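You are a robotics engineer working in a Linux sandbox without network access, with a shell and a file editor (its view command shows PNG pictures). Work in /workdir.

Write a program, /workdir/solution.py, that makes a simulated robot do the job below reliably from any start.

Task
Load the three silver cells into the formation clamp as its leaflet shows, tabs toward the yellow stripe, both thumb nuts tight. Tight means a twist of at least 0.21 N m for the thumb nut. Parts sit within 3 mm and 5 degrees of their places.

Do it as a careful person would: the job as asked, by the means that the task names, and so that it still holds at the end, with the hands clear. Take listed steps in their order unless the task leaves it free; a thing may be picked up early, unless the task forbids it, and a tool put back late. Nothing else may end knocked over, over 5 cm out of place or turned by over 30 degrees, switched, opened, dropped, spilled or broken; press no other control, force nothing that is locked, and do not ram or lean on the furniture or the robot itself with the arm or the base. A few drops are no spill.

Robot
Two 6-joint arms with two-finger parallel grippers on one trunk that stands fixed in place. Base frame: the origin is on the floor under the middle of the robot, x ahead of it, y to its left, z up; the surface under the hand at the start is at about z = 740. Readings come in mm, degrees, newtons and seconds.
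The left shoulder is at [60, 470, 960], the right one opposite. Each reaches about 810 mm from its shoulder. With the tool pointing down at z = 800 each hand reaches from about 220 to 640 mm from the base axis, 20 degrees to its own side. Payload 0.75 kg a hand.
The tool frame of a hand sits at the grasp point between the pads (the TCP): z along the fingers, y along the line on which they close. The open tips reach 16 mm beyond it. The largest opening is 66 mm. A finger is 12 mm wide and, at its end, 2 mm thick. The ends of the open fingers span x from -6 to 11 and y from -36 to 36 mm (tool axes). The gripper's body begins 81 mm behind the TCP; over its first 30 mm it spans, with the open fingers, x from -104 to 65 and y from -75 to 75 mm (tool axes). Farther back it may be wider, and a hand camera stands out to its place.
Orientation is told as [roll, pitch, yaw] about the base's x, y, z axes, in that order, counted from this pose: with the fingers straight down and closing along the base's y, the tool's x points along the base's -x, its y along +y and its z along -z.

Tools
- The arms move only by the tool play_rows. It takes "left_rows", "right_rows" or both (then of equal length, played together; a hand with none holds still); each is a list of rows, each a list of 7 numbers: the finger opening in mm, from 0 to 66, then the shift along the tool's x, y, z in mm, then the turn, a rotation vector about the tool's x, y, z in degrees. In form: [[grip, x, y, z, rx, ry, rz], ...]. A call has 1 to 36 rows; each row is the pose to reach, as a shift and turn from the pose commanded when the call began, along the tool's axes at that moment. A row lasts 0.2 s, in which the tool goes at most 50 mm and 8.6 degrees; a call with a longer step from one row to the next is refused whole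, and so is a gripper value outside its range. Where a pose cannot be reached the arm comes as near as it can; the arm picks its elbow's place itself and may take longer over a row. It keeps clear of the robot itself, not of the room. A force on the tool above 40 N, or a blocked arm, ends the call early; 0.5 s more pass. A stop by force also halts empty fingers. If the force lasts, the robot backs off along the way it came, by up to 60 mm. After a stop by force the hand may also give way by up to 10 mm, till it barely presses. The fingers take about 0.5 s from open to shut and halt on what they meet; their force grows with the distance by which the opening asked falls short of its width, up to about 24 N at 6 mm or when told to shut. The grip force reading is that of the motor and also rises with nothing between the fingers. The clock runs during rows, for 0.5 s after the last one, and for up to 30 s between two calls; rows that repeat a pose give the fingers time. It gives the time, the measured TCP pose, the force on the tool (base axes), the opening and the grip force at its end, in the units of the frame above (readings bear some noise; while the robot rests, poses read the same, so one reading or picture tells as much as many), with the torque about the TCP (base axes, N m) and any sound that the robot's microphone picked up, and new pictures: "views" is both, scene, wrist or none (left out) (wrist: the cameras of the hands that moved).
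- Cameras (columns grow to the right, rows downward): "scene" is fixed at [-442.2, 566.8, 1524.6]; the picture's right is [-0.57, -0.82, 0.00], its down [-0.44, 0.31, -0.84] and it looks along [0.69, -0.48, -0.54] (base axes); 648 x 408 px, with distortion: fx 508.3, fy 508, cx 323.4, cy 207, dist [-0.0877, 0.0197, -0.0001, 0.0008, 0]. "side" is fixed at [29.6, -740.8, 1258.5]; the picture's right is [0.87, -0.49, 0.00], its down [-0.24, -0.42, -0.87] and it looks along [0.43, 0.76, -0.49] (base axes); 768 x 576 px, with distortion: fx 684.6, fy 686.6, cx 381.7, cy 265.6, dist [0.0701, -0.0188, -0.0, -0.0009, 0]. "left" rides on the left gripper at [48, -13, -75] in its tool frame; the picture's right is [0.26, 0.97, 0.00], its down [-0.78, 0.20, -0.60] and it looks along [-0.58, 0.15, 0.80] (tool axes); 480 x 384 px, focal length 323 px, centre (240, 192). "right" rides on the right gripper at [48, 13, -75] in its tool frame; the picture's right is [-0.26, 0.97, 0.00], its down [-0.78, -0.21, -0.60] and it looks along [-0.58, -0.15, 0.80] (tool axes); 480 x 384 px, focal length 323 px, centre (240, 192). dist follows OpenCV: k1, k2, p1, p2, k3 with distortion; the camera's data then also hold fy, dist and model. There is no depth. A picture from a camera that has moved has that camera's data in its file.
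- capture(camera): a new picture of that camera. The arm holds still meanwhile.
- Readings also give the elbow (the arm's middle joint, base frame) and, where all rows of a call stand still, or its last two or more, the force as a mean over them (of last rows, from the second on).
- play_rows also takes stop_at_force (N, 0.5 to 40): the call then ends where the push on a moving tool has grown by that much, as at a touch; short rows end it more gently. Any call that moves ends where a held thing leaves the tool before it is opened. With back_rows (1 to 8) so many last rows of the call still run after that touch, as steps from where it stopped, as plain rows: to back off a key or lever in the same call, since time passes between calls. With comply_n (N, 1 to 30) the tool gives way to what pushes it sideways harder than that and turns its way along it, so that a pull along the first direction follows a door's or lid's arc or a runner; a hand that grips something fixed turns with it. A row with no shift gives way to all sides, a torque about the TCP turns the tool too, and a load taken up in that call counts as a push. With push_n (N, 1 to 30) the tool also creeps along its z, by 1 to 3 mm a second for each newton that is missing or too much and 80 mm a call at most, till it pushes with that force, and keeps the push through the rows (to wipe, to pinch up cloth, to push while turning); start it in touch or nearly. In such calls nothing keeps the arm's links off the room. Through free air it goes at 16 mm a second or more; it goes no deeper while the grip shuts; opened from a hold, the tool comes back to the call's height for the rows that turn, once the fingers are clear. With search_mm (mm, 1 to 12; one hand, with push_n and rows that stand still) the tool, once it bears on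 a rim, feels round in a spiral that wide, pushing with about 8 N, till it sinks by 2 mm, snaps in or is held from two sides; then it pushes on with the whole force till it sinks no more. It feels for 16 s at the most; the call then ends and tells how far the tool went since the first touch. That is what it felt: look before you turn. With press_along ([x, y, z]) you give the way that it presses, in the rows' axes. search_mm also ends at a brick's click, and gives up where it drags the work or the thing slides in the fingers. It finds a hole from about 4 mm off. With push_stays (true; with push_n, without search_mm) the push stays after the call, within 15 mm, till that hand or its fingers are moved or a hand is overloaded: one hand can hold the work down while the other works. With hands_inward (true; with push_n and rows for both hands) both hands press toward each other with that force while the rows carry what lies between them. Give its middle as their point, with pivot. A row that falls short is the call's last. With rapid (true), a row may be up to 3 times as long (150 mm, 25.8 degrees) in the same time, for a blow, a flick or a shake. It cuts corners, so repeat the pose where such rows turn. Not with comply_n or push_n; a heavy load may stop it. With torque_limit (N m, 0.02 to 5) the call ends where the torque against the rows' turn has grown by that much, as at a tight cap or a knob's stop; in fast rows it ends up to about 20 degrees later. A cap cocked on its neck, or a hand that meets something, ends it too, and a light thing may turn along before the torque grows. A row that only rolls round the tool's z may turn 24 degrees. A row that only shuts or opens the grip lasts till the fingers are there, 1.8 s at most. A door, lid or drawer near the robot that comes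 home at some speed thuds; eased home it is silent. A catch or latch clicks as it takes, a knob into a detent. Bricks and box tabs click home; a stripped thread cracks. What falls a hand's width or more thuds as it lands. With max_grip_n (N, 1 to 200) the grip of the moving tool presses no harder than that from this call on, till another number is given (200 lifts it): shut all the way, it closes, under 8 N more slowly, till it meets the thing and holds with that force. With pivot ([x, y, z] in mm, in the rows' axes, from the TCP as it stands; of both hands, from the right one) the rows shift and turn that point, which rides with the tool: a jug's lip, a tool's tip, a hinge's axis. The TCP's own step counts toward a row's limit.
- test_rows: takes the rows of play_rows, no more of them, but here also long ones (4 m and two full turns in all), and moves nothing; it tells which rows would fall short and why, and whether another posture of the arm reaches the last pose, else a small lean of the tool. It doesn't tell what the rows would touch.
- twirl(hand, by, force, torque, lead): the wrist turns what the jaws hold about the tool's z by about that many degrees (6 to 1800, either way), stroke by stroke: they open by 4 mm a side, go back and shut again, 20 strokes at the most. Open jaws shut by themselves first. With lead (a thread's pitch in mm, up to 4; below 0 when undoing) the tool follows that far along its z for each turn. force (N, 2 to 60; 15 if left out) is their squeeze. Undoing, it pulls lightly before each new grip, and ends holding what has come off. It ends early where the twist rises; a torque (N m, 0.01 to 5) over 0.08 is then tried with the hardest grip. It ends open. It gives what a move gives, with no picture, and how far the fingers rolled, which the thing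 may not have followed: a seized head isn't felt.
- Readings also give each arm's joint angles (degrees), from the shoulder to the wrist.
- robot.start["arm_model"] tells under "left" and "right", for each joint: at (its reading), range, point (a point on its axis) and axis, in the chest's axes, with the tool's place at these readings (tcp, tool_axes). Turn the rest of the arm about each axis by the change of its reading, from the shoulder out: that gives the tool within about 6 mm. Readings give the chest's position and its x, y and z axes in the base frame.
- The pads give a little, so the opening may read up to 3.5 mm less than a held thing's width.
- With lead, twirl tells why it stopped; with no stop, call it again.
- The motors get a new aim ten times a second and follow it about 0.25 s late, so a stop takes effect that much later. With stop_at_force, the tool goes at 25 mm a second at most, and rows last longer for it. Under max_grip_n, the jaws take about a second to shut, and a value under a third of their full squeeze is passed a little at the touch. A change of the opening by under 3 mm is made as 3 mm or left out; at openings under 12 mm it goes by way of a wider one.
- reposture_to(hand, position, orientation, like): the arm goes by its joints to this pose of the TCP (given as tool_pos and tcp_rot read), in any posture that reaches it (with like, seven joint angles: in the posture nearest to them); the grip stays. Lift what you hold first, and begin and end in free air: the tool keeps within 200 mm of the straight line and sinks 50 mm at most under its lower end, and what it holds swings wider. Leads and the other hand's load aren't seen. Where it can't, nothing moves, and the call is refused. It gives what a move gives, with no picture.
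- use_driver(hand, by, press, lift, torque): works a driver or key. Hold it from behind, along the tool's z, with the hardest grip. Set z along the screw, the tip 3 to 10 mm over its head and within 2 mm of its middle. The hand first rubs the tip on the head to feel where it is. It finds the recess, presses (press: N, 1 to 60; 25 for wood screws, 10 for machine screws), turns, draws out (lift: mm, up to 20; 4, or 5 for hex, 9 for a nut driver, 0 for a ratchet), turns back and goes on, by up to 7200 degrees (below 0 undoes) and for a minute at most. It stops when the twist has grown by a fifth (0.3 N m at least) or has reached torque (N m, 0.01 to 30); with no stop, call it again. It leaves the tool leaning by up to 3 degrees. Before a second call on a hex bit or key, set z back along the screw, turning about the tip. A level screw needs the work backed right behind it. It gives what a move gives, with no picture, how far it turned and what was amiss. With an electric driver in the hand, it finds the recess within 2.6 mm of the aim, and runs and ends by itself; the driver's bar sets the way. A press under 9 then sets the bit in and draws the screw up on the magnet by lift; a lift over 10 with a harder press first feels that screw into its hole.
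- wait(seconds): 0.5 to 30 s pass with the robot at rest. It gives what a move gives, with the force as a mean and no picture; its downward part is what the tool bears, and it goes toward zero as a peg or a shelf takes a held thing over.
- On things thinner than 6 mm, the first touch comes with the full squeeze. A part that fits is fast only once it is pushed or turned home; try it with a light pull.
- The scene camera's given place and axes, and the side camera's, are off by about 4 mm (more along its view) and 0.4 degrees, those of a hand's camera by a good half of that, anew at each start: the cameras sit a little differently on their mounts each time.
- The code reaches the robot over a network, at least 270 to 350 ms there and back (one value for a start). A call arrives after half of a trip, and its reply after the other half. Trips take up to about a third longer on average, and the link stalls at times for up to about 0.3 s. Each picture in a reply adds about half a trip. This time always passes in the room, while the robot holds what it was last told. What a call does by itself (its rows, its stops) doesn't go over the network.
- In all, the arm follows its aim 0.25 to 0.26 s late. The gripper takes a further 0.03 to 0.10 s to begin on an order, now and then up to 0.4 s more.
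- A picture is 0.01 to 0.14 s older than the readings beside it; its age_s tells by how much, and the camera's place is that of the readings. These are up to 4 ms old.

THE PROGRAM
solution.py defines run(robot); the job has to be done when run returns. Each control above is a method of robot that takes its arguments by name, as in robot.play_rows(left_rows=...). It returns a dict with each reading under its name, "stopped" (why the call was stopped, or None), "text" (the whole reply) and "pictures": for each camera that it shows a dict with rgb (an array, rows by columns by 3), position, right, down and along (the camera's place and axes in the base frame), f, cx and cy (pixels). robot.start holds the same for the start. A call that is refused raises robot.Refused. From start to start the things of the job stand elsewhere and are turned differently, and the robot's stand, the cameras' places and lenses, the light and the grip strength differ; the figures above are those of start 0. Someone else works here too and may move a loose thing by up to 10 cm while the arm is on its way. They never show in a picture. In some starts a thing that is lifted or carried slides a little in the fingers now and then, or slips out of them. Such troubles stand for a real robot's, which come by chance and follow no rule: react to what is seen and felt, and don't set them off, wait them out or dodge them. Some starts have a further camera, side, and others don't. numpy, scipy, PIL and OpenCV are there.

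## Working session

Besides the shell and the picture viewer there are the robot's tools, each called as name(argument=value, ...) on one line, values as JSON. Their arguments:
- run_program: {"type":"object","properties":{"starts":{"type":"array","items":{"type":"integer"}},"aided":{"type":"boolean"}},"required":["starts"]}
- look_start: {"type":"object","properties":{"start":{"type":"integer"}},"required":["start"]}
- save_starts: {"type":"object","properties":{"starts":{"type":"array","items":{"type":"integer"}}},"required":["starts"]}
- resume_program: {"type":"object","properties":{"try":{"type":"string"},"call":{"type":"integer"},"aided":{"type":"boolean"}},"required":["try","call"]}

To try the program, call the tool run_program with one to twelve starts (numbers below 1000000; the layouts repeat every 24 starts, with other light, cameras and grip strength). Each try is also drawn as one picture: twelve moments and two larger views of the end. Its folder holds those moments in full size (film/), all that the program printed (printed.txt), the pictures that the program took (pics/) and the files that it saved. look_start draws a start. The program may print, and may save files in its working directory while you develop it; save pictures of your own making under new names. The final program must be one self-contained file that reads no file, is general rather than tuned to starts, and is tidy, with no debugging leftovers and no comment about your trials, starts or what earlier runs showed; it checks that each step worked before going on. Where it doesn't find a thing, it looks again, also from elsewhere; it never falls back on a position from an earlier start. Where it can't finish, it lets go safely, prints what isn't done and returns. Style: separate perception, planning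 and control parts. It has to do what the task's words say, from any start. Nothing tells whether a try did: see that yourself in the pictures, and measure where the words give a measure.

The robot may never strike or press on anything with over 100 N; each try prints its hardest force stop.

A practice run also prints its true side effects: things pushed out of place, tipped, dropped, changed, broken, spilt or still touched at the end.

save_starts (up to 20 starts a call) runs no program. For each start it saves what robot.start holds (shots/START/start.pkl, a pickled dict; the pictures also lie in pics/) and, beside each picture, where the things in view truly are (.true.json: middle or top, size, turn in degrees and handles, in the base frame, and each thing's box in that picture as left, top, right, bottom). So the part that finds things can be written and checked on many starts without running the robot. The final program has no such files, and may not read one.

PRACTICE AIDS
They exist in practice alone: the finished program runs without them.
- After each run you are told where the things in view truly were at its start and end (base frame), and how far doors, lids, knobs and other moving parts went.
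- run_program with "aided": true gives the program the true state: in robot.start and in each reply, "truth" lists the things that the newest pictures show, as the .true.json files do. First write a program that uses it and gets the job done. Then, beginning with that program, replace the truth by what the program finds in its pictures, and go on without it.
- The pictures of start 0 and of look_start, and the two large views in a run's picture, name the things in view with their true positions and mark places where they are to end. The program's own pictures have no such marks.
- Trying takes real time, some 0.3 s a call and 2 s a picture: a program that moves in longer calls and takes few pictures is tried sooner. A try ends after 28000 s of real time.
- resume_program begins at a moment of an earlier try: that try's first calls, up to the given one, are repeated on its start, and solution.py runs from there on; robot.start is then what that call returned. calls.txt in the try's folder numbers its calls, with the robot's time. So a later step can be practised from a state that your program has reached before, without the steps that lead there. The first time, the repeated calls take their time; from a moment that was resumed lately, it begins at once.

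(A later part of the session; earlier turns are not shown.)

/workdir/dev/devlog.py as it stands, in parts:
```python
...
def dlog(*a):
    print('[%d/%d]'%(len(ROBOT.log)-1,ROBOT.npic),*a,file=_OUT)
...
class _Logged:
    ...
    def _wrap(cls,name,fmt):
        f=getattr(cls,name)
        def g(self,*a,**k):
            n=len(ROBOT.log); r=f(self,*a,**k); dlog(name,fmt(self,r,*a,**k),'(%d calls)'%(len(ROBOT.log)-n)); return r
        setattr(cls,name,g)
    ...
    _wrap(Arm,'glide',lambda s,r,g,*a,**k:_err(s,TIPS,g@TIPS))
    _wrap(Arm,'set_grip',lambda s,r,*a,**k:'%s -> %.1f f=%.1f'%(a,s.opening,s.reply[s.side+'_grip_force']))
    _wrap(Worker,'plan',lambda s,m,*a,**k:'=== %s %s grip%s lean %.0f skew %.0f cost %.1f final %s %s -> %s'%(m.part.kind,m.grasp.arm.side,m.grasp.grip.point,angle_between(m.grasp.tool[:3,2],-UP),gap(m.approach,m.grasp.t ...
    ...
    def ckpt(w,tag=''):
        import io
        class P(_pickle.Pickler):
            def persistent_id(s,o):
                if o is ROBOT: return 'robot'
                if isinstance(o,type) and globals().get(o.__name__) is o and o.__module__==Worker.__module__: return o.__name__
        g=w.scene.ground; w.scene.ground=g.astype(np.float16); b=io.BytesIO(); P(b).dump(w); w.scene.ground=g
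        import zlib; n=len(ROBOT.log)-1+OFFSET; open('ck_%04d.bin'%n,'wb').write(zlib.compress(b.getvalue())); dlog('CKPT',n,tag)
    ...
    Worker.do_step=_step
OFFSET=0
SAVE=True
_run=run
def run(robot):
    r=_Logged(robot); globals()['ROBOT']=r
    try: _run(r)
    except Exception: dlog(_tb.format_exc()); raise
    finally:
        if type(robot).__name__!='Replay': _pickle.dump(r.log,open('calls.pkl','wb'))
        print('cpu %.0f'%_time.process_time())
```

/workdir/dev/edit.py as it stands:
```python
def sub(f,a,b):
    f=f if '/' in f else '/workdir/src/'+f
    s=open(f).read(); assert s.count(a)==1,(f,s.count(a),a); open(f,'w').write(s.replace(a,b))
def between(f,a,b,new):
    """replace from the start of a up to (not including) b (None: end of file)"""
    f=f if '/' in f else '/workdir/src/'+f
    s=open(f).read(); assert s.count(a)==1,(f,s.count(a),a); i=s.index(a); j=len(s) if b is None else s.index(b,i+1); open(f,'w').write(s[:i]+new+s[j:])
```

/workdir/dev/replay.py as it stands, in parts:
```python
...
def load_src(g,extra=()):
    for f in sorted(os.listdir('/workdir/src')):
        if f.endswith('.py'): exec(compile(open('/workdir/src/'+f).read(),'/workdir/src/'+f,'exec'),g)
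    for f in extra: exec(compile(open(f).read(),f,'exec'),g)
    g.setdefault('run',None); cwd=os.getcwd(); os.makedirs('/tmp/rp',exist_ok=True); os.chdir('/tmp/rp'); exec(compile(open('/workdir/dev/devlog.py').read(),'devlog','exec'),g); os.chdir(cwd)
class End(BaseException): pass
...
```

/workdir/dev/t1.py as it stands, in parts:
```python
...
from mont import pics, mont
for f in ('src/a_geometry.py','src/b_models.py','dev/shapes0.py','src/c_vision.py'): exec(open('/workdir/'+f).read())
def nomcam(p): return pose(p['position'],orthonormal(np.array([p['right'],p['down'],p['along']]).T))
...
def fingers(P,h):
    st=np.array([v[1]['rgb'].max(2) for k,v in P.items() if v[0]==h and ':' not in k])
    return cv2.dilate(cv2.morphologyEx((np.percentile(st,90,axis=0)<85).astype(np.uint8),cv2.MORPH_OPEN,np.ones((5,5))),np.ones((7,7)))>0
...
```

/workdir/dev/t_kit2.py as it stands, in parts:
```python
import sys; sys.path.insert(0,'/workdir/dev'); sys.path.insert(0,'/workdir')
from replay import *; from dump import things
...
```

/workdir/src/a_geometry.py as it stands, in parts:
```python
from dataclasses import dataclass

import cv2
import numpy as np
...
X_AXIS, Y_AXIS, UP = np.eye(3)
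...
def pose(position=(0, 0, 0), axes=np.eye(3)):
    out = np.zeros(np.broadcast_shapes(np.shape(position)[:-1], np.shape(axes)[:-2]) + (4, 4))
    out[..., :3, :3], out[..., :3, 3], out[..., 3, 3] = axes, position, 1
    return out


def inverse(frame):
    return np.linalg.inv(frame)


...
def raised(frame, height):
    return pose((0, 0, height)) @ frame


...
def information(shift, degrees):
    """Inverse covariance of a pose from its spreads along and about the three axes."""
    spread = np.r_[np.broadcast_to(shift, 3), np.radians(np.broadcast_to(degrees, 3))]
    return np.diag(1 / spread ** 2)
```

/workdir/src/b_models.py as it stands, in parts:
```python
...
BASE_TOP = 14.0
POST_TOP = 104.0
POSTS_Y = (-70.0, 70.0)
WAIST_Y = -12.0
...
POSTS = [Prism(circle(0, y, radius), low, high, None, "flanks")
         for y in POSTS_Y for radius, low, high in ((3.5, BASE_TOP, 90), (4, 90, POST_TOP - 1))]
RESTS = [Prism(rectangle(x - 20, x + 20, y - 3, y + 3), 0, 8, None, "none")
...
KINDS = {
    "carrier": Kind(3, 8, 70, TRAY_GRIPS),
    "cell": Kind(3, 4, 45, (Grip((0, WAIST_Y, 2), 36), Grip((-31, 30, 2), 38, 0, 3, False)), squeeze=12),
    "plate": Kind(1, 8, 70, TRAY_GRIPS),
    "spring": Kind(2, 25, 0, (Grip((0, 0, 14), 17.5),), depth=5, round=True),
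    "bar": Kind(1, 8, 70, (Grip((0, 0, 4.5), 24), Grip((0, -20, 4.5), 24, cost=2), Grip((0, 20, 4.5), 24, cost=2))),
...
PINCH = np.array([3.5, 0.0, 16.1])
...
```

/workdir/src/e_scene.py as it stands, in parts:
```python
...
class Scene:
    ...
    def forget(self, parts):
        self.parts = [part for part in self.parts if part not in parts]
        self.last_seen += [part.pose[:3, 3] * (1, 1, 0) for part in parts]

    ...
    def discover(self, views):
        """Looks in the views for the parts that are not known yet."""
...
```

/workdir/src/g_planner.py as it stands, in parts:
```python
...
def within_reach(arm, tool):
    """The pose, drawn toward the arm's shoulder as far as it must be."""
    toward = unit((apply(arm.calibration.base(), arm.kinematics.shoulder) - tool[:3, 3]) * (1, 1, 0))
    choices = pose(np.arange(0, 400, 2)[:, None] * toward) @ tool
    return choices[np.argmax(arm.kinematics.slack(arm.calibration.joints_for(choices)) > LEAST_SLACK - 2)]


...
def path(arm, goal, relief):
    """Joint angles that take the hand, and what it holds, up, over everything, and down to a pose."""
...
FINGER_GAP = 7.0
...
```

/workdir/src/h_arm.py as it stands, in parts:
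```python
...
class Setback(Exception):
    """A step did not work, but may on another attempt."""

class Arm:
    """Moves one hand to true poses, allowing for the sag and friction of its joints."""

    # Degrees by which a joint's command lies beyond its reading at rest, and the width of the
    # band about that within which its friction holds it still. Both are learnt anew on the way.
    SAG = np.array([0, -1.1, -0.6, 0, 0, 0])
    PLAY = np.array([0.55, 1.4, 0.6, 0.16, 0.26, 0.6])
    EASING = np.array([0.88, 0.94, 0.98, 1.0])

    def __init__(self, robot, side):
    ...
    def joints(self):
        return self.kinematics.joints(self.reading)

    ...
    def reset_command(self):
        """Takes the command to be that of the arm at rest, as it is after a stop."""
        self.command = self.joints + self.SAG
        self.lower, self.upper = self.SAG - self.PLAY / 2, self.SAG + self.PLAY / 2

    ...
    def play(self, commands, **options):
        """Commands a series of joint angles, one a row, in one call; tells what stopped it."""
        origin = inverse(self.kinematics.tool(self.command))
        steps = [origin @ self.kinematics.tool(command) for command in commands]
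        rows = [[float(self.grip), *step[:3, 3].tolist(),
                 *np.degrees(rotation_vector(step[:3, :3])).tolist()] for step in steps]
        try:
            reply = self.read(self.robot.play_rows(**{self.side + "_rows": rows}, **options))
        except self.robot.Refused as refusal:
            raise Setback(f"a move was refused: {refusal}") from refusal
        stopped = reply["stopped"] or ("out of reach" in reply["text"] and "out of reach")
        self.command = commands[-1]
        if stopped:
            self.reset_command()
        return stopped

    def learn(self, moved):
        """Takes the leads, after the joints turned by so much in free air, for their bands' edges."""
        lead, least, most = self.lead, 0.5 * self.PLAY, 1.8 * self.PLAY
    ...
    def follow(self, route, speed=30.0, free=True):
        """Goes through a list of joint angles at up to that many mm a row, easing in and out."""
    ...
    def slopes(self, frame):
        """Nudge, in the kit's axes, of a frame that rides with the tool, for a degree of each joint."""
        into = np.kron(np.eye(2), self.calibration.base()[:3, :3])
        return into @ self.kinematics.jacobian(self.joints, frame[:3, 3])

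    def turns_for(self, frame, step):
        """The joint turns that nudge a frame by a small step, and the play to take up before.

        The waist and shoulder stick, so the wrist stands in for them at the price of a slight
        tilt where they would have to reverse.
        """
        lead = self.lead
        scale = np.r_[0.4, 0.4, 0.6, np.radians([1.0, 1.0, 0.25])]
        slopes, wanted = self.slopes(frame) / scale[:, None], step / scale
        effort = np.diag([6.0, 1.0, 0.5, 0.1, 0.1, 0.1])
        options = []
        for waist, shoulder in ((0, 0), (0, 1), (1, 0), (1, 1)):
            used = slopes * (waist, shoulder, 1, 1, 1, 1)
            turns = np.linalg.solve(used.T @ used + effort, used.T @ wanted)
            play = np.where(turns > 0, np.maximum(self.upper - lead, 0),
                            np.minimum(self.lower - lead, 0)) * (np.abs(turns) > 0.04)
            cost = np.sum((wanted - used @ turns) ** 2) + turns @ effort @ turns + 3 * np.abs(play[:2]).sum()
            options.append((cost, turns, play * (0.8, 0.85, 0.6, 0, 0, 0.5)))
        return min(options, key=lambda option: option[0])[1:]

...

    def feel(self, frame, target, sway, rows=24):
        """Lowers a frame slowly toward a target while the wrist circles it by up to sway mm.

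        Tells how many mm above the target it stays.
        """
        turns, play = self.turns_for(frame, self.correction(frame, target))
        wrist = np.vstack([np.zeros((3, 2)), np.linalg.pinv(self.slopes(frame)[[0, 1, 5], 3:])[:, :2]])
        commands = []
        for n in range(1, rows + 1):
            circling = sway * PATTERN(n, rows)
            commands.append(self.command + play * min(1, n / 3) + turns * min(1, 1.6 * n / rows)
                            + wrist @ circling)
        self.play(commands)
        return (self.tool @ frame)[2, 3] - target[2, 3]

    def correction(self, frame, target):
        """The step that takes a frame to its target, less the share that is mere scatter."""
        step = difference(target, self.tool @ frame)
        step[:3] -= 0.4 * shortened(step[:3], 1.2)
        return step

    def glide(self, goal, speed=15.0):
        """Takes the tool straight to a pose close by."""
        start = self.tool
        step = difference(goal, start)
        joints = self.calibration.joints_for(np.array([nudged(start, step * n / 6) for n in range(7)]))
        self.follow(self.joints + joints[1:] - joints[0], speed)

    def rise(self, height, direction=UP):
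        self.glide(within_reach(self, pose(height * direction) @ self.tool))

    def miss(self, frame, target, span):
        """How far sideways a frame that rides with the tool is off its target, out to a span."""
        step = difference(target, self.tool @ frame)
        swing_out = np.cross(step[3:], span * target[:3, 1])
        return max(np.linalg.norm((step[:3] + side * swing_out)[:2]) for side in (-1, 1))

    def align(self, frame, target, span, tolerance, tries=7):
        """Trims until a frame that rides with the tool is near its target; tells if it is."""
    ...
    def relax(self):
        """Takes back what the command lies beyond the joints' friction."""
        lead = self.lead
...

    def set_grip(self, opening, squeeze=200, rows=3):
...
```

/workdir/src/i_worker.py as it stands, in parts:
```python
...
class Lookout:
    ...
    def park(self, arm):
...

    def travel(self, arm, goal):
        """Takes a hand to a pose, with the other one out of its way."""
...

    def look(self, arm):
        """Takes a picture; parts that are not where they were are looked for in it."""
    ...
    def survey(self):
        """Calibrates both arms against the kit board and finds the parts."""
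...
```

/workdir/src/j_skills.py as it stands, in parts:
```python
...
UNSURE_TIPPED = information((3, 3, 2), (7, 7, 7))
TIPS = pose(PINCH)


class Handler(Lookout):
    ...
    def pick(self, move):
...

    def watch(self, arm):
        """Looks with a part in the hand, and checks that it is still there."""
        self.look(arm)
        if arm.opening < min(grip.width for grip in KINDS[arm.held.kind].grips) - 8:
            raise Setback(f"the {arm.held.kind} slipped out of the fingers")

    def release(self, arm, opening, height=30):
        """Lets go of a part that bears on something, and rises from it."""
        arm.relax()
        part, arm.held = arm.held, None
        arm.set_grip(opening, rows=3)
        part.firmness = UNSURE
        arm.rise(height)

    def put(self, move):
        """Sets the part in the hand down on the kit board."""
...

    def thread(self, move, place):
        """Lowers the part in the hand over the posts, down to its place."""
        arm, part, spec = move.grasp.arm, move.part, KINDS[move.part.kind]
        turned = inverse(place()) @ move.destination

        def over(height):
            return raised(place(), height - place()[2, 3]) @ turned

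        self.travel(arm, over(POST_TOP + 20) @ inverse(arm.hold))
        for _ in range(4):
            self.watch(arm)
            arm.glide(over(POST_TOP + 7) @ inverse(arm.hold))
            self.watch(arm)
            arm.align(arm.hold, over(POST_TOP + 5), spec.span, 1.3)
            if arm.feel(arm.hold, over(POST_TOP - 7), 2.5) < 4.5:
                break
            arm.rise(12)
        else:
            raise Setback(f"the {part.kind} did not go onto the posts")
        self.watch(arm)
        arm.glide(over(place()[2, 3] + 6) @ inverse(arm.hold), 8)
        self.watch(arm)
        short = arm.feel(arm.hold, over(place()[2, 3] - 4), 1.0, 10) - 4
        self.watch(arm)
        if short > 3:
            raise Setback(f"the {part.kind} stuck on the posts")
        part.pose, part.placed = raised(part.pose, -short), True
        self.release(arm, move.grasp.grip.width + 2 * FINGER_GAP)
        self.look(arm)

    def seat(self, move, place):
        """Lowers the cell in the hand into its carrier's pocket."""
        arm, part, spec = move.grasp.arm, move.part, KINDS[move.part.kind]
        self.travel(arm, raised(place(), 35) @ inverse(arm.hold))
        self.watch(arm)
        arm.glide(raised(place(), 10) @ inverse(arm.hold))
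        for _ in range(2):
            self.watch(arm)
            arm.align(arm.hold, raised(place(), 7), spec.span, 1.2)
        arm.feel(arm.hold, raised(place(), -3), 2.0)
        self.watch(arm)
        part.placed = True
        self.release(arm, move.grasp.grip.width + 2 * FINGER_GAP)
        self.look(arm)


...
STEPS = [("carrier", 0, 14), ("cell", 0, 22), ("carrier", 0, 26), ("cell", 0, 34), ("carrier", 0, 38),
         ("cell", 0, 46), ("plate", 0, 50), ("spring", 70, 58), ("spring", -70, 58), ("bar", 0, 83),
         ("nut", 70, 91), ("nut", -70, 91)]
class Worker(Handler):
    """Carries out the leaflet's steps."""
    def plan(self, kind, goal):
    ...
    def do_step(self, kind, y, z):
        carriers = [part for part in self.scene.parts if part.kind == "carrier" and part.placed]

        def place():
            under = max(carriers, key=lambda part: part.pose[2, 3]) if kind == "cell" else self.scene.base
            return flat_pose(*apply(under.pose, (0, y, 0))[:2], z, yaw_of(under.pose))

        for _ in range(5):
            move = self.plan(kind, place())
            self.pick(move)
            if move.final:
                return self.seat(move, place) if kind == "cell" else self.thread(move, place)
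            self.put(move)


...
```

View /workdir/start0/pics/000_scene.png

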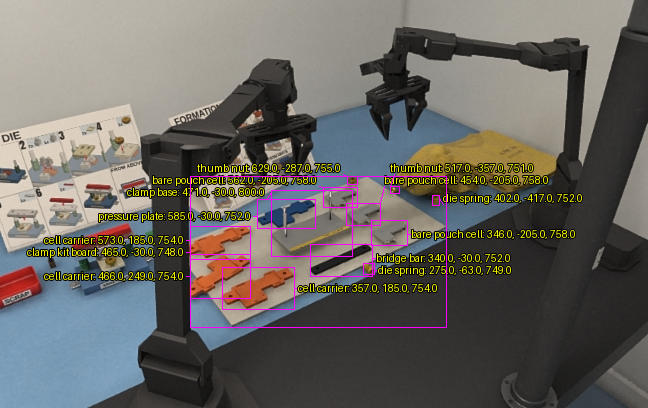

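```bash
cd /workdir && ls runs pics | head -120; ls runs/015_start12 | head -30; cat runs/015_start12/printed.txt | head -40; python3 dump.py 0
```

```text
pics:
m.png
m1.png

runs:
003_start0
004_start11
005_start11
006_start11
007_start11
008_start11
009_start11
010_start11
011_start11
012_start0
012_start11
013_start0
013_start11
013_start19
013_start22
013_start3
013_start9
014_start11
014_start12
015_start11
015_start12
016_start11
017_start11
018_start11
019_start11
020_start11
calls.pkl
calls.txt
ck_0026.bin
ck_0071.bin
ck_0094.bin
film
film.png
fine.txt
log.txt
ov_001.jpg
ov_002.jpg
ov_003.jpg
ov_004.jpg
ov_005.jpg
ov_006.jpg
ov_007.jpg
ov_008.jpg
ov_009.jpg
ov_010.jpg
ov_011.jpg
ov_012.jpg
ov_013.jpg
ov_014.jpg
ov_015.jpg
ov_016.jpg
ov_017.jpg
ov_018.jpg
ov_019.jpg
ov_020.jpg
ov_021.jpg
cpu 28
Traceback (most recent call last):
  File "solution.py", line 1933, in run
    try: _run(r)
         ~~~~^^^
  File "solution.py", line 1840, in run
    for step in STEPS[:4]: w.do_step(*step)
                           ~~~~~~~~~^^^^^^^
  File "solution.py", line 1926, in _step
    def _step(self,*a): ckpt(self,a); return _ds(self,*a)
                                             ~~~^^^^^^^^^
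  File "solution.py", line 1827, in do_step
    self.pick(move)
    ~~~~~~~~~^^^^^^
  File "solution.py", line 1715, in pick
    arm.rise(28, upward)
    ~~~~~~~~^^^^^^^^^^^^
  File "solution.py", line 1517, in rise
    self.glide(within_reach(self, pose(height * direction) @ self.tool))
    ~~~~~~~~~~^^^^^^^^^^^^^^^^^^^^^^^^^^^^^^^^^^^^^^^^^^^^^^^^^^^^^^^^^^
  File "solution.py", line 1891, in g
    n=len(ROBOT.log); r=f(self,*a,**k); dlog(name,fmt(self,r,*a,**k),'(%d calls)'%(len(ROBOT.log)-n)); return r
                        ~^^^^^^^^^^^^^
  File "solution.py", line 1514, in glide
    self.follow(self.joints + joints[1:] - joints[0], speed)
    ~~~~~~~~~~~^^^^^^^^^^^^^^^^^^^^^^^^^^^^^^^^^^^^^^^^^^^^^
  File "solution.py", line 1451, in follow
    raise Setback(f"the {self.side} arm was stopped: {stopped}")
<run_path>.Setback: the right arm was stopped: stopped in row 4 (right hand): the held thing left the tool; the commanded pose is now the measured one
0 side base [471.0, -30.0] -90.0 car(466,249,754 y103) spr(275,-63,749 y88 T90) spr(402,-417,752 y-169) nut(517,-357,751 y28 T40) nut(629,-287,755 y179) 
clamp kit board (0, [465.0, -30.0, 748.0], [640.0, 340.0, 16.0])
```

```bash
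cd /workdir && mkdir -p bak/s2 && cp src/*.py bak/s2/ && cat > /tmp/e.py <<'EOF'
import sys; sys.path.insert(0,'/workdir/dev')
from edit import *
sub('h_arm.py','def turns_for(self, frame, step):','def turns_for(self, frame, step, shoulders=(0, 1)):')
sub('h_arm.py','for waist, shoulder in ((0, 0), (0, 1), (1, 0), (1, 1)):','for waist, shoulder in product((0, 1), shoulders):')
sub('a_geometry.py','from dataclasses import dataclass\n','from dataclasses import dataclass\nfrom itertools import product\n')
between('h_arm.py','    def feel(self','    def correction(','''    def feel(self, frame, target, sway, rows=24):
        """Lowers a frame slowly toward a target while the wrist circles it by up to sway mm."""
        turns, play = self.turns_for(frame, self.correction(frame, target), shoulders=(1,))
        wrist = np.vstack([np.zeros((3, 2)), np.linalg.pinv(self.slopes(frame)[[0, 1, 5], 3:])[:, :2]])
        commands = []
        for n in range(1, rows + 1):
            circling = sway * np.sin(np.pi * n / rows) * np.array([np.cos(1.1 * n), np.sin(1.1 * n)])
            commands.append(self.command + play * min(1, n / 3) + turns * min(1, 1.6 * n / rows)
                            + wrist @ circling)
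        self.play(commands)

''')
sub('h_arm.py','def glide(self, goal, speed=15.0):','def glide(self, goal, speed=15.0, free=True):')
sub('h_arm.py','self.follow(self.joints + joints[1:] - joints[0], speed)','self.follow(self.joints + joints[1:] - joints[0], speed, free)')
between('h_arm.py','    def rise(self','    def miss(','''    def rise(self, height, direction=UP, free=True):
        self.glide(within_reach(self, pose(height * direction) @ self.tool), free=free)

''')
sub('h_arm.py','''        if stopped:
            self.reset_command()
        return stopped
''','''        if stopped:
            self.reset_command()
        if stopped and "left the tool" in stopped:
            raise Slip(f"something slipped out of the {self.side} hand")
        return stopped
''')
sub('h_arm.py','''class Arm:
''','''class Slip(Setback):
    """A part has left the fingers."""


class Arm:
''')
between('j_skills.py','    def watch(self','    def release(','''    def watch(self, arm):
        """Looks with a part in the hand, and checks that it is still there."""
        if arm.opening < min(grip.width for grip in KINDS[arm.held.kind].grips) - 8:
            raise Slip(f"the {arm.held.kind} slipped out of the fingers")
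        self.look(arm)

''')
between('j_skills.py','    def thread(self','    def seat(','''    def enter(self, arm, over, depth):
        """Gets the part in the hand onto the tips of the posts, by so many mm."""
        part = arm.held
        self.travel(arm, over(POST_TOP + 20) @ inverse(arm.hold))
        for _ in range(6):
            self.watch(arm)
            arm.glide(over(POST_TOP + 7) @ inverse(arm.hold))
            self.watch(arm)
            arm.align(arm.hold, over(POST_TOP + 5), KINDS[part.kind].span, 1.3)
            arm.feel(arm.hold, over(POST_TOP - 7), 2.5)
            self.watch(arm)
            if bore_height(part) < POST_TOP - depth:
                return
            arm.rise(POST_TOP + 16 - part.pose[2, 3], free=False)
        raise Setback(f"the {part.kind} did not go onto the posts")

    def work_down(self, arm, over, height, leeway):
        """Wiggles the part in the hand down the posts to a height; tells if it got that far."""
        part = arm.held
        for sway in (1.5, 2.5, 3.0, 3.0):
            arm.feel(arm.hold, over(max(height, part.pose[2, 3] - 12) - 3), sway, 18)
            self.watch(arm)
            if bore_height(part) < height + leeway:
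                return True
            arm.relax()
        return False

    def thread(self, move, place):
        """Lowers the part in the hand over the posts, down to its place."""
        arm, part = move.grasp.arm, move.part
        turned, level = inverse(place()) @ move.destination, place()[2, 3]

        def over(height):
            return raised(place(), height - level) @ turned

        self.enter(arm, over, 2.5)
        if self.work_down(arm, over, STUB_FOOT - 5, 2.5) and level < STUB_FOOT - 12:
            arm.glide(over(level + 6) @ inverse(arm.hold), 8, free=False)
            self.watch(arm)
            self.work_down(arm, over, level, 2.5)
        self.release(arm, move.grasp.grip.width + 2 * FINGER_GAP)
        part.pose, part.firmness, part.placed = over(level), SEATED, True
        self.look(arm)

''')
sub('j_skills.py','TIPS = pose(PINCH)\n','''SEATED = information((1, 1, 1.5), (0.7, 0.7, 0.7))
TIPS = pose(PINCH)


def bore_height(part):
    """The height of the mouth of a part's higher bore."""
    return part.pose[2, 3] + KINDS[part.kind].span * abs(part.pose[2, 1])
''')
sub('b_models.py','POST_TOP = 104.0\n','STUB_FOOT = 90.0\nPOST_TOP = 104.0\n')
sub('b_models.py','((3.5, BASE_TOP, 90), (4, 90, POST_TOP - 1))','((3.5, BASE_TOP, STUB_FOOT), (4, STUB_FOOT, POST_TOP - 1))')
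between('j_skills.py','        for _ in range(5):\n            move = self.plan','def run(robot)','''        setbacks = 0
        while True:
            move = self.plan(kind, place())
            try:
                self.pick(move)
                if move.final:
                    return self.seat(move, place) if kind == "cell" else self.thread(move, place)
                self.put(move)
            except Setback as setback:
                print(f"{setback}; trying again")
                self.recover(move, isinstance(setback, Slip))
                setbacks += 1
                if setbacks > 5:
                    raise

    def recover(self, move, slipped):
        """Brings the hand, empty, clear of everything after a setback."""
        arm, part = move.grasp.arm, move.part
        if arm.held is not None and not slipped:
            raise Setback("cannot yet put back")
        if arm.held is not None:
            arm.held = None
            self.scene.forget([part])
        arm.set_grip(move.opening)
        arm.rise(45)
        self.scene.discover([self.look(arm)])


''')
EOF
python3 /tmp/e.py && cat > dev/exp10.py <<'EOF'
def run(robot):
    w=Worker(robot); w.survey()
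    for step in STEPS[:10]: w.do_step(*step)
    ckpt(w,'end')
    for a in w.arms: w.park(a)
EOF
python3 - <<'EOF'
import sys; sys.path.insert(0,'/workdir/dev')
from edit import *
sub('/workdir/dev/devlog.py',"_wrap(Arm,'set_grip'","_wrap(Worker,'recover',lambda s,r,m,sl:'!!! recovered slipped=%s'%sl)\n    _wrap(Arm,'set_grip'")
sub('/workdir/dev/devlog.py',"OFFSET=0\nSAVE","""OFFSET=0
def _init(self,*a): Exception.__init__(self,*a); dlog('!!! SETBACK',*a)
Setback.__init__=_init
SAVE""")
EOF
./build.sh dev/exp10.py dev/devlog.py
```

```text
(no output)
```

run_program(starts=[11,12,7,1])

```text
start 11: the program ran to its end; ended at 752 s after 352 calls; force stops 0; side effects: none; picture: runs/021_start11/film.png
truly, at the start (base frame, mm): cell carrier middle [357.0, 185.0, 754.0], turned -90.0 degrees; bare pouch cell middle [346.0, -205.0, 758.0], turned -90.0 degrees; cell carrier middle [465.0, 185.0, 754.0], turned -90.0 degrees; bare pouch cell middle [454.0, -205.0, 758.0], turned -90.0 degrees; cell carrier middle [573.0, 185.0, 754.0], turned -90.0 degrees; bare pouch cell middle [562.0, -205.0, 758.0], turned -90.0 degrees; pressure plate middle [585.0, -30.0, 752.0], turned -90.0 degrees; die spring middle [335.0, -339.0, 760.0], turned -123.0 degrees; die spring middle [398.0, -117.0, 760.0], turned 74.0 degrees; bridge bar middle [340.0, -30.0, 752.0], turned -90.0 degrees; thumb nut middle [469.0, -335.0, 755.0], turned 178.0 degrees; thumb nut middle [594.0, -342.0, 755.0], turned -25.0 degrees; clamp base middle [471.0, -30.0, 800.0], turned -90.0 degrees; clamp kit board middle [465.0, -30.0, 748.0], turned -90.0 degrees; work t-shirt middle [484.0, -494.0, 786.0], its own corners (two of the hem, then the upper outer ends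) [[442.0, -591.0, 742.0], [460.0, -560.0, 741.0], [523.0, -591.0, 770.0], [510.0, -589.0, 744.0]], the middle of its top edge [506.0, -435.0, 819.0], 12% lying open
truly, at the end (base frame, mm): cell carrier middle [475.0, -30.0, 781.0], turned -90.0 degrees; bare pouch cell middle [469.0, -28.0, 797.0], turned -90.0 degrees; cell carrier middle [475.0, -29.0, 793.0], turned -90.0 degrees; bare pouch cell middle [468.0, -29.0, 785.0], turned -90.0 degrees; cell carrier middle [475.0, -29.0, 769.0], turned -90.0 degrees; bare pouch cell middle [468.0, -28.0, 773.0], turned -90.0 degrees; pressure plate middle [475.0, -29.0, 804.0], turned -90.0 degrees; die spring middle [487.0, 41.0, 820.0], turned -153.0 degrees; die spring middle [487.0, -99.0, 820.0], turned 39.0 degrees; bridge bar middle [487.0, -29.0, 840.0], turned -90.0 degrees; thumb nut middle [470.0, -335.0, 755.0], turned 178.0 degrees; thumb nut middle [595.0, -342.0, 755.0], turned -25.0 degrees; work t-shirt middle [484.0, -494.0, 786.0], its own corners (two of the hem, then the upper outer ends) [[442.0, -591.0, 742.0], [460.0, -560.0, 741.0], [523.0, -591.0, 770.0], [510.0, -589.0, 744.0]], the middle of its top edge [506.0, -435.0, 819.0], 12% lying open; keeper plate middle [610.0, 450.0, 784.0], turned -90.0 degrees; upper die shoe middle [637.0, 450.0, 813.0], turned -90.0 degrees
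cpu 45

start 12: the program ran to its end; ended at 829 s after 361 calls; force stops 0; side effects: none; picture: runs/021_start12/film.png
truly, at the start (base frame, mm): cell carrier middle [307.0, 135.0, 754.0], turned -90.0 degrees; bare pouch cell middle [296.0, -255.0, 758.0], turned -90.0 degrees; cell carrier middle [415.0, 135.0, 754.0], turned -90.0 degrees; bare pouch cell middle [404.0, -255.0, 758.0], turned -90.0 degrees; cell carrier middle [571.0, 157.0, 754.0], turned -84.0 degrees; bare pouch cell middle [512.0, -255.0, 758.0], turned -90.0 degrees; pressure plate middle [576.0, -104.0, 752.0], turned -88.0 degrees; die spring middle [231.0, -85.0, 752.0], turned -167.0 degrees; die spring middle [594.0, -313.0, 752.0], turned 149.0 degrees; bridge bar middle [290.0, -80.0, 752.0], turned -90.0 degrees; thumb nut middle [397.0, -386.0, 755.0], turned 31.0 degrees; thumb nut middle [496.0, -375.0, 755.0], turned 163.0 degrees; clamp base middle [421.0, -80.0, 800.0], turned -90.0 degrees; clamp kit board middle [415.0, -80.0, 748.0], turned -90.0 degrees; knurled nut middle [542.0, 400.0, 795.0], turned -90.0 degrees; stop bar middle [593.0, 400.0, 836.0], turned -90.0 degrees
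truly, at the end (base frame, mm): cell carrier middle [424.0, -80.0, 769.0], turned -90.0 degrees; bare pouch cell middle [418.0, -78.0, 785.0], turned -90.0 degrees; cell carrier middle [424.0, -79.0, 781.0], turned -90.0 degrees; bare pouch cell middle [418.0, -80.0, 773.0], turned -90.0 degrees; cell carrier middle [424.0, -79.0, 793.0], turned -90.0 degrees; bare pouch cell middle [417.0, -79.0, 797.0], turned -90.0 degrees; pressure plate middle [424.0, -79.0, 804.0], turned -90.0 degrees; die spring middle [435.0, -10.0, 820.0], turned 103.0 degrees; die spring middle [436.0, -149.0, 820.0], turned -15.0 degrees; bridge bar middle [436.0, -80.0, 837.0], turned -90.0 degrees; thumb nut middle [397.0, -386.0, 755.0], turned 31.0 degrees; thumb nut middle [496.0, -375.0, 755.0], turned 163.0 degrees; work t-shirt middle [434.0, -544.0, 786.0], its own corners (two of the hem, then the upper outer ends) [[392.0, -641.0, 742.0], [410.0, -610.0, 741.0], [473.0, -641.0, 770.0], [460.0, -639.0, 744.0]], the middle of its top edge [456.0, -485.0, 819.0], 12% lying open; knurled nut middle [542.0, 400.0, 795.0], turned -90.0 degrees; stop bar middle [593.0, 400.0, 836.0], turned -90.0 degrees; keeper plate middle [560.0, 400.0, 784.0], turned -90.0 degrees
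cpu 54

start 7: the program crashed; ended at 507 s after 222 calls; force stops 1, the hardest at 47 N; side effects: clamp carrier2 is still touched; picture: runs/021_start7/film.png
truly, at the start (base frame, mm): cell carrier middle [328.0, 179.0, 754.0], turned -55.0 degrees; bare pouch cell middle [346.0, -255.0, 758.0], turned -90.0 degrees; cell carrier middle [465.0, 135.0, 754.0], turned -90.0 degrees; bare pouch cell middle [454.0, -255.0, 758.0], turned -90.0 degrees; cell carrier middle [581.0, 138.0, 754.0], turned 92.0 degrees; bare pouch cell middle [562.0, -255.0, 758.0], turned -90.0 degrees; pressure plate middle [585.0, -80.0, 752.0], turned -90.0 degrees; die spring middle [331.0, -389.0, 760.0], turned -62.0 degrees; die spring middle [471.0, -414.0, 752.0], turned -26.0 degrees; bridge bar middle [340.0, -80.0, 752.0], turned -90.0 degrees; thumb nut middle [625.0, -471.0, 747.0], turned -127.0 degrees; thumb nut middle [386.0, -133.0, 755.0], turned 45.0 degrees; clamp base middle [471.0, -80.0, 800.0], turned -90.0 degrees; clamp kit board middle [465.0, -80.0, 748.0], turned -90.0 degrees
truly, at the end (base frame, mm): cell carrier middle [474.0, -80.0, 769.0], turned -90.0 degrees; bare pouch cell middle [346.0, -255.0, 758.0], turned -90.0 degrees; cell carrier middle [474.0, -80.0, 781.0], turned -90.0 degrees; bare pouch cell middle [467.0, -80.0, 785.0], turned -90.0 degrees; cell carrier middle [474.0, -80.0, 835.0], turned -90.0 degrees; bare pouch cell middle [468.0, -79.0, 773.0], turned -90.0 degrees; pressure plate middle [585.0, -80.0, 752.0], turned -90.0 degrees; die spring middle [331.0, -389.0, 760.0], turned -63.0 degrees; die spring middle [471.0, -414.0, 752.0], turned -26.0 degrees; bridge bar middle [340.0, -80.0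, 752.0], turned -90.0 degrees; thumb nut middle [625.0, -471.0, 747.0], turned -127.0 degrees; thumb nut middle [386.0, -133.0, 755.0], turned 45.0 degrees; clamp base middle [471.0, -80.0, 800.0], turned -90.0 degrees; clamp kit board middle [465.0, -80.0, 748.0], turned -90.0 degrees; clamp leaflet middle [800.0, -157.0, 873.0], turned -80.0 degrees; knurled nut middle [592.0, 400.0, 795.0], turned -90.0 degrees
the right arm was stopped: stopped in row 10 (right hand): the force on the tool passed its limit at 47 N (the readings are from after the stop); the commanded pose is now the measured one; trying again
cpu 38
Traceback (most recent call last):
  File "solution.py", line 1874, in do_step
    return self.seat(move, place) if kind == "cell" else self.thread(move, place)
                                                         ~~~~~~~~~~~^^^^^^^^^^^^^
  File "solution.py", line 1815, in thread
    arm.glide(over(level + 6) @ inverse(arm.hold), 8, free=False)
    ~~~~~~~~~^^^^^^^^^^^^^^^^^^^^^^^^^^^^^^^^^^^^^^^^^^^^^^^^^^^^
  File "solution.py", line 1956, in g
    n=len(ROBOT.log); r=f(self,*a,**k); dlog(name,fmt(self,r,*a,**k),'(%d calls)'%(len(ROBOT.log)-n)); return r
                        ~^^^^^^^^^^^^^
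  File "solution.py", line 1537, in glide
    self.follow(self.joints + joints[1:] - joints[0], speed, free)
    ~~~~~~~~~~~^^^^^^^^^^^^^^^^^^^^^^^^^^^^^^^^^^^^^^^^^^^^^^^^^^^
  File "solution.py", line 1476, in follow
    raise Setback(f"the {self.side} arm was stopped: {stopped}")
<run_path>.Setback: the right arm was stopped: stopped in row 10 (right hand): the force on the tool passed its limit at 47 N (the readings are from after the stop); the commanded pose is now the measured one

During handling of the above exception, another exception occurred:

Traceback (most recent call last):
  File "solution.py", line 2001, in run
    try: _run(r)
         ~~~~^^^
  File "solution.py", line 1903, in run
    for step in STEPS[:10]: w.do_step(*step)
                            ~~~~~~~~~^^^^^^^
  File "solution.py", line 1992, in _step
    def _step(self,*a): ckpt(self,a); return _ds(self,*a)
                                             ~~~^^^^^^^^^
  File "solution.py", line 1878, in do_step
    self.recover(move, isinstance(setback, Slip))
    ~~~~~~~~~~~~^^^^^^^^^^^^^^^^^^^^^^^^^^^^^^^^^
  File "solution.py", line 1956, in g
    n=len(ROBOT.log); r=f(self,*a,**k); dlog(name,fmt(self,r,*a,**k),'(%d calls)'%(len(ROBOT.log)-n)); return r
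                        ~^^^^^^^^^^^^^
  File "solution.py", line 1887, in recover
    raise Setback("cannot yet put back")
<run_path>.Setback: cannot yet put back

start 1: the program ran to its end; ended at 883 s after 412 calls; force stops 0; side effects: none; picture: runs/021_start1/film.png
truly, at the start (base frame, mm): cell carrier middle [392.0, 146.0, 754.0], turned 117.0 degrees; bare pouch cell middle [396.0, -305.0, 758.0], turned -90.0 degrees; cell carrier middle [515.0, 85.0, 754.0], turned -90.0 degrees; bare pouch cell middle [504.0, -305.0, 758.0], turned -90.0 degrees; cell carrier middle [623.0, 85.0, 754.0], turned -90.0 degrees; bare pouch cell middle [612.0, -305.0, 758.0], turned -90.0 degrees; pressure plate middle [635.0, -130.0, 752.0], turned -90.0 degrees; die spring middle [346.0, -425.0, 760.0], turned -170.0 degrees; die spring middle [449.0, -220.0, 760.0], turned -71.0 degrees; bridge bar middle [371.0, -111.0, 752.0], turned -124.0 degrees; thumb nut middle [606.0, -389.0, 755.0], turned -4.0 degrees; thumb nut middle [455.0, -443.0, 755.0], turned 4.0 degrees; clamp base middle [521.0, -130.0, 800.0], turned -90.0 degrees; clamp kit board middle [515.0, -130.0, 748.0], turned -90.0 degrees
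truly, at the end (base frame, mm): cell carrier middle [523.0, -130.0, 769.0], turned -90.0 degrees; bare pouch cell middle [517.0, -129.0, 773.0], turned -90.0 degrees; cell carrier middle [524.0, -130.0, 781.0], turned -90.0 degrees; bare pouch cell middle [517.0, -131.0, 785.0], turned -90.0 degrees; cell carrier middle [524.0, -129.0, 793.0], turned -90.0 degrees; bare pouch cell middle [518.0, -129.0, 797.0], turned -90.0 degrees; pressure plate middle [524.0, -129.0, 804.0], turned -90.0 degrees; die spring middle [536.0, -59.0, 820.0], turned 89.0 degrees; die spring middle [536.0, -200.0, 820.0], turned -146.0 degrees; bridge bar middle [536.0, -129.0, 840.0], turned 90.0 degrees; thumb nut middle [606.0, -389.0, 755.0], turned -4.0 degrees; thumb nut middle [455.0, -443.0, 755.0], turned 4.0 degrees; work t-shirt middle [534.0, -594.0, 786.0], its own corners (two of the hem, then the upper outer ends) [[492.0, -691.0, 742.0], [510.0, -660.0, 741.0], [573.0, -691.0, 770.0], [560.0, -689.0, 744.0]], the middle of its top edge [556.0, -535.0, 819.0], 12% lying open; knurled nut middle [642.0, 350.0, 795.0], turned -90.0 degrees; keeper plate middle [660.0, 350.0, 784.0], turned -90.0 degrees; stop bar middle [693.0, 350.0, 836.0], turned -90.0 degrees
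something slipped out of the left hand; trying again
something slipped out of the left hand; trying again
cpu 58
```

```bash
cd /workdir && grep -n "CKPT\|SETBACK\|plan\|recover" runs/021_start11/log.txt | cut -c1-200; awk '/CKPT.*bar/{f=1} f' runs/021_start11/log.txt | cut -c1-260
```

```text
14:[26/11] CKPT 26 ('carrier', 0, 14)
15:[26/11] plan === carrier left grip(-37, 30, 4.5) lean 20 skew 0 cost 5.4 final True (100.4 215.4 -0.1 y-0.0 t0.5) -> (0.2 -0.0 14.0 y-0.0 t0.0) (0 calls)
50:[58/22] CKPT 58 ('cell', 0, 22)
51:[58/22] plan === cell right grip(0, -12.0, 2) lean 12 skew 0 cost 3.3 final True (96.5 -174.9 6.7 y-0.0 t0.6) -> (0.1 -0.2 22.0 y-0.1 t0.0) (0 calls)
77:[86/30] CKPT 86 ('carrier', 0, 26)
78:[86/30] plan === carrier left grip(-37, 30, 4.5) lean 20 skew 0 cost 5.3 final True (-116.6 215.5 -0.5 y-0.0 t0.3) -> (-0.0 -0.2 26.0 y-0.2 t0.0) (0 calls)
120:[123/43] CKPT 123 ('cell', 0, 34)
121:[123/43] plan === cell right grip(0, -12.0, 2) lean 16 skew 0 cost 2.6 final True (-12.4 -175.6 6.7 y0.1 t0.3) -> (0.0 -0.3 34.0 y0.0 t0.0) (0 calls)
147:[147/51] CKPT 147 ('carrier', 0, 38)
148:[147/51] plan === carrier left grip(-37, 30, 4.5) lean 20 skew 0 cost 5.3 final True (-8.2 215.6 -0.3 y-0.3 t0.2) -> (-0.5 0.0 38.0 y-0.0 t0.0) (0 calls)
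180:[177/61] CKPT 177 ('cell', 0, 46)
181:[177/61] plan === cell right grip(0, -12.0, 2) lean 16 skew 0 cost 2.6 final True (-120.8 -175.0 6.1 y-0.1 t0.3) -> (0.1 -0.2 46.0 y-0.0 t0.0) (0 calls)
207:[199/69] CKPT 199 ('plate', 0, 50)
208:[199/69] plan === plate right grip(0, -12.0, 4.5) lean 36 skew 16 cost 18.1 final True (114.4 1.2 -0.1 y1.1 t0.8) -> (-0.5 0.1 50.0 y-0.1 t0.0) (0 calls)
259:[246/85] CKPT 246 ('spring', 70, 58)
260:[246/85] plan === spring right grip(0, 0, 14) lean 32 skew 0 cost 6.3 final True (-150.8 -310.4 -0.9 y150.7 t0.1) -> (0.3 70.2 58.0 y119.9 t0.0) (0 calls)
292:[275/95] CKPT 275 ('spring', -70, 58)
293:[275/95] plan === spring right grip(0, 0, 14) lean 0 skew 0 cost 0.2 final True (-87.0 -86.3 -1.2 y-176.4 t0.1) -> (0.2 -69.8 58.0 y149.9 t0.0) (0 calls)
344:[318/111] CKPT 318 ('bar', 0, 83)
345:[318/111] plan === bar right grip(0, 0, 4.5) lean 20 skew 0 cost 3.5 final True (-145.7 0.8 -0.7 y-179.9 t0.2) -> (0.4 0.5 83.0 y180.0 t0.0) (0 calls)
380:[351/122] CKPT 351 end
[318/111] CKPT 318 ('bar', 0, 83)
[318/111] plan === bar right grip(0, 0, 4.5) lean 20 skew 0 cost 3.5 final True (-145.7 0.8 -0.7 y-179.9 t0.2) -> (0.4 0.5 83.0 y180.0 t0.0) (0 calls)
[320/112] look r (-146 2 49) corr -0.1 0.0 -0.5 boa 26/26 bas 39/40 bar 100/128 | bas(0.3 0.5 0.5 y-0.0 t0.4)
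[321/112] glide [-0.7, 0.2, 0.5] [-0.1, -0.3, 0.0] (1 calls)
[322/113] look r (-146 1 16) corr -0.3 0.0 -0.4 boa 17/17 bar 94/121 | 
[323/113] align True [0.4, -0.1, -0.8] [-1.0, -0.1, 0.1] (1 calls)
[324/113] glide [1.0, 0.6, 0.6] [0.0, -0.2, -0.3] (1 calls)
[325/113] sink [-0.4, -0.6, -0.1] [-0.2, 0.1, -0.1] z=2.9 F=[0.3, 1.8, 4.8] (1 calls)
[326/113] set_grip (0, 200) -> 23.2 f=22.4 (1 calls)
[327/113] glide [-1.9, -2.2, -3.3] [-0.7, 0.8, -0.0] (1 calls)
[328/114]   held 86/107 change [-0.7, -0.2, 2.7] [0.3, -2.1, -0.5] open 23.2
[328/114] look r (-148 -2 27) corr 0.0 -0.0 -0.0 boa 16/16 bar 86/107 | bar(-148.1 -2.9 22.7 y-179.9 t1.8)
[330/115]   held 103/107 change [0.0, 0.2, -0.5] [-0.4, 0.5, 0.1] open 23.2
[330/115] look r (2 1 123) corr 0.0 -0.2 0.3 bas 56/69 pla 58/60 bar 103/107 | bas(0.3 0.4 0.5 y-0.0 t0.4) pla(0.3 1.1 50.6 y-0.3 t0.4) bar(1.5 0.2 118.5 y179.9 t0.5)
[331/115] glide [-1.0, -0.3, -1.0] [-0.0, -0.1, -0.1] (1 calls)
[332/116]   held 103/107 change [-0.1, -0.0, 0.2] [-0.1, -0.2, -0.1] open 23.2
[332/116] look r (-1 1 115) corr -0.1 -0.1 0.1 bas 47/62 pla 58/59 bar 103/107 | bas(0.3 0.4 0.5 y-0.0 t0.4) pla(0.4 1.2 50.6 y-0.3 t0.4) bar(-0.8 -0.0 109.9 y179.9 t0.3)
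[334/116] align True [-0.6, 0.1, -1.8] [-0.3, -0.3, 0.1] (2 calls)
[335/116] feel [-0.3, -0.2, 0.4] [-0.6, -0.5, 0.3] z=97.4 F=[-2.0, -2.5, 0.5] (1 calls)
[336/117]   held 89/100 change [-0.6, 0.1, -0.9] [-0.3, 0.5, 0.4] open 23.2
[336/117] look r (0 1 102) corr -0.0 -0.1 0.1 bas 40/51 pla 59/72 bar 89/100 | bas(0.2 0.5 0.5 y-0.0 t0.4) pla(0.4 1.3 50.6 y-0.1 t0.4) bar(0.2 -0.8 98.0 y179.7 t0.6)
[337/117] feel [0.5, -1.1, 4.2] [0.1, -0.4, -0.0] z=87.2 F=[-6.3, -7.2, 4.4] (1 calls)
[338/118]   held 91/93 change [-0.2, -0.0, -0.1] [-0.1, 1.1, 0.2] open 23.2
[338/118] look r (1 1 91) corr 0.0 -0.0 0.0 bas 35/45 pla 72/76 bar 91/93 | bas(0.2 0.5 0.5 y-0.0 t0.4) pla(0.4 1.3 50.6 y-0.1 t0.3) bar(0.8 -0.8 87.3 y179.7 t1.3)
[340/118] feel [0.5, -1.0, 5.3] [1.0, -0.5, -0.0] z=87.3 F=[-10.2, -11.6, 6.6] (1 calls)
[341/119]   held 90/93 change [-0.0, -0.0, 0.0] [-0.1, 0.2, 0.1] open 23.2
[341/119] look r (1 1 91) corr -0.0 -0.1 -0.0 bas 38/44 pla 72/74 bar 90/93 | bas(0.3 0.6 0.5 y-0.0 t0.4) pla(0.4 1.4 50.6 y-0.0 t0.3) bar(0.8 -0.6 87.3 y179.8 t1.3)
[343/119] feel [0.5, -1.0, 5.3] [0.9, -0.5, -0.2] z=87.3 F=[-15.3, -15.1, 6.6] (1 calls)
[344/120]   held 91/93 change [0.0, 0.0, -0.1] [0.0, 0.3, 0.1] open 23.2
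[344/120] look r (1 1 91) corr -0.0 -0.1 -0.0 bas 38/44 pla 73/74 bar 91/93 | bas(0.4 0.7 0.5 y-0.0 t0.4) pla(0.5 1.5 50.6 y-0.1 t0.2) bar(0.9 -0.5 87.4 y179.8 t1.4)
[346/120] feel [0.7, -1.0, 5.2] [1.1, -0.4, -0.3] z=87.2 F=[-14.4, -14.9, 5.4] (1 calls)
[347/121]   held 90/92 change [0.1, -0.0, -0.1] [0.2, 0.1, -0.0] open 23.2
[347/121] look r (1 1 91) corr -0.1 -0.1 -0.0 bas 37/43 pla 71/72 bar 90/92 | bas(0.4 0.8 0.5 y-0.0 t0.4) pla(0.6 1.6 50.6 y-0.1 t0.2) bar(1.1 -0.4 87.3 y179.8 t1.2)
[349/121] set_grip (38.0,) -> 38.3 f=0.0 (1 calls)
[350/121] glide [-0.1, 0.3, 4.6] [0.3, -0.5, 0.1] (1 calls)
[351/122] look r (1 4 127) corr 0.1 0.0 0.1 bas 108/153 pla 111/122 bar 118/122 | bas(0.4 0.9 0.5 y-0.0 t0.4) pla(0.6 1.6 50.7 y-0.0 t0.1) bar(0.5 0.4 85.0 y-179.8 t0.4)
[351/122] CKPT 351 end
```

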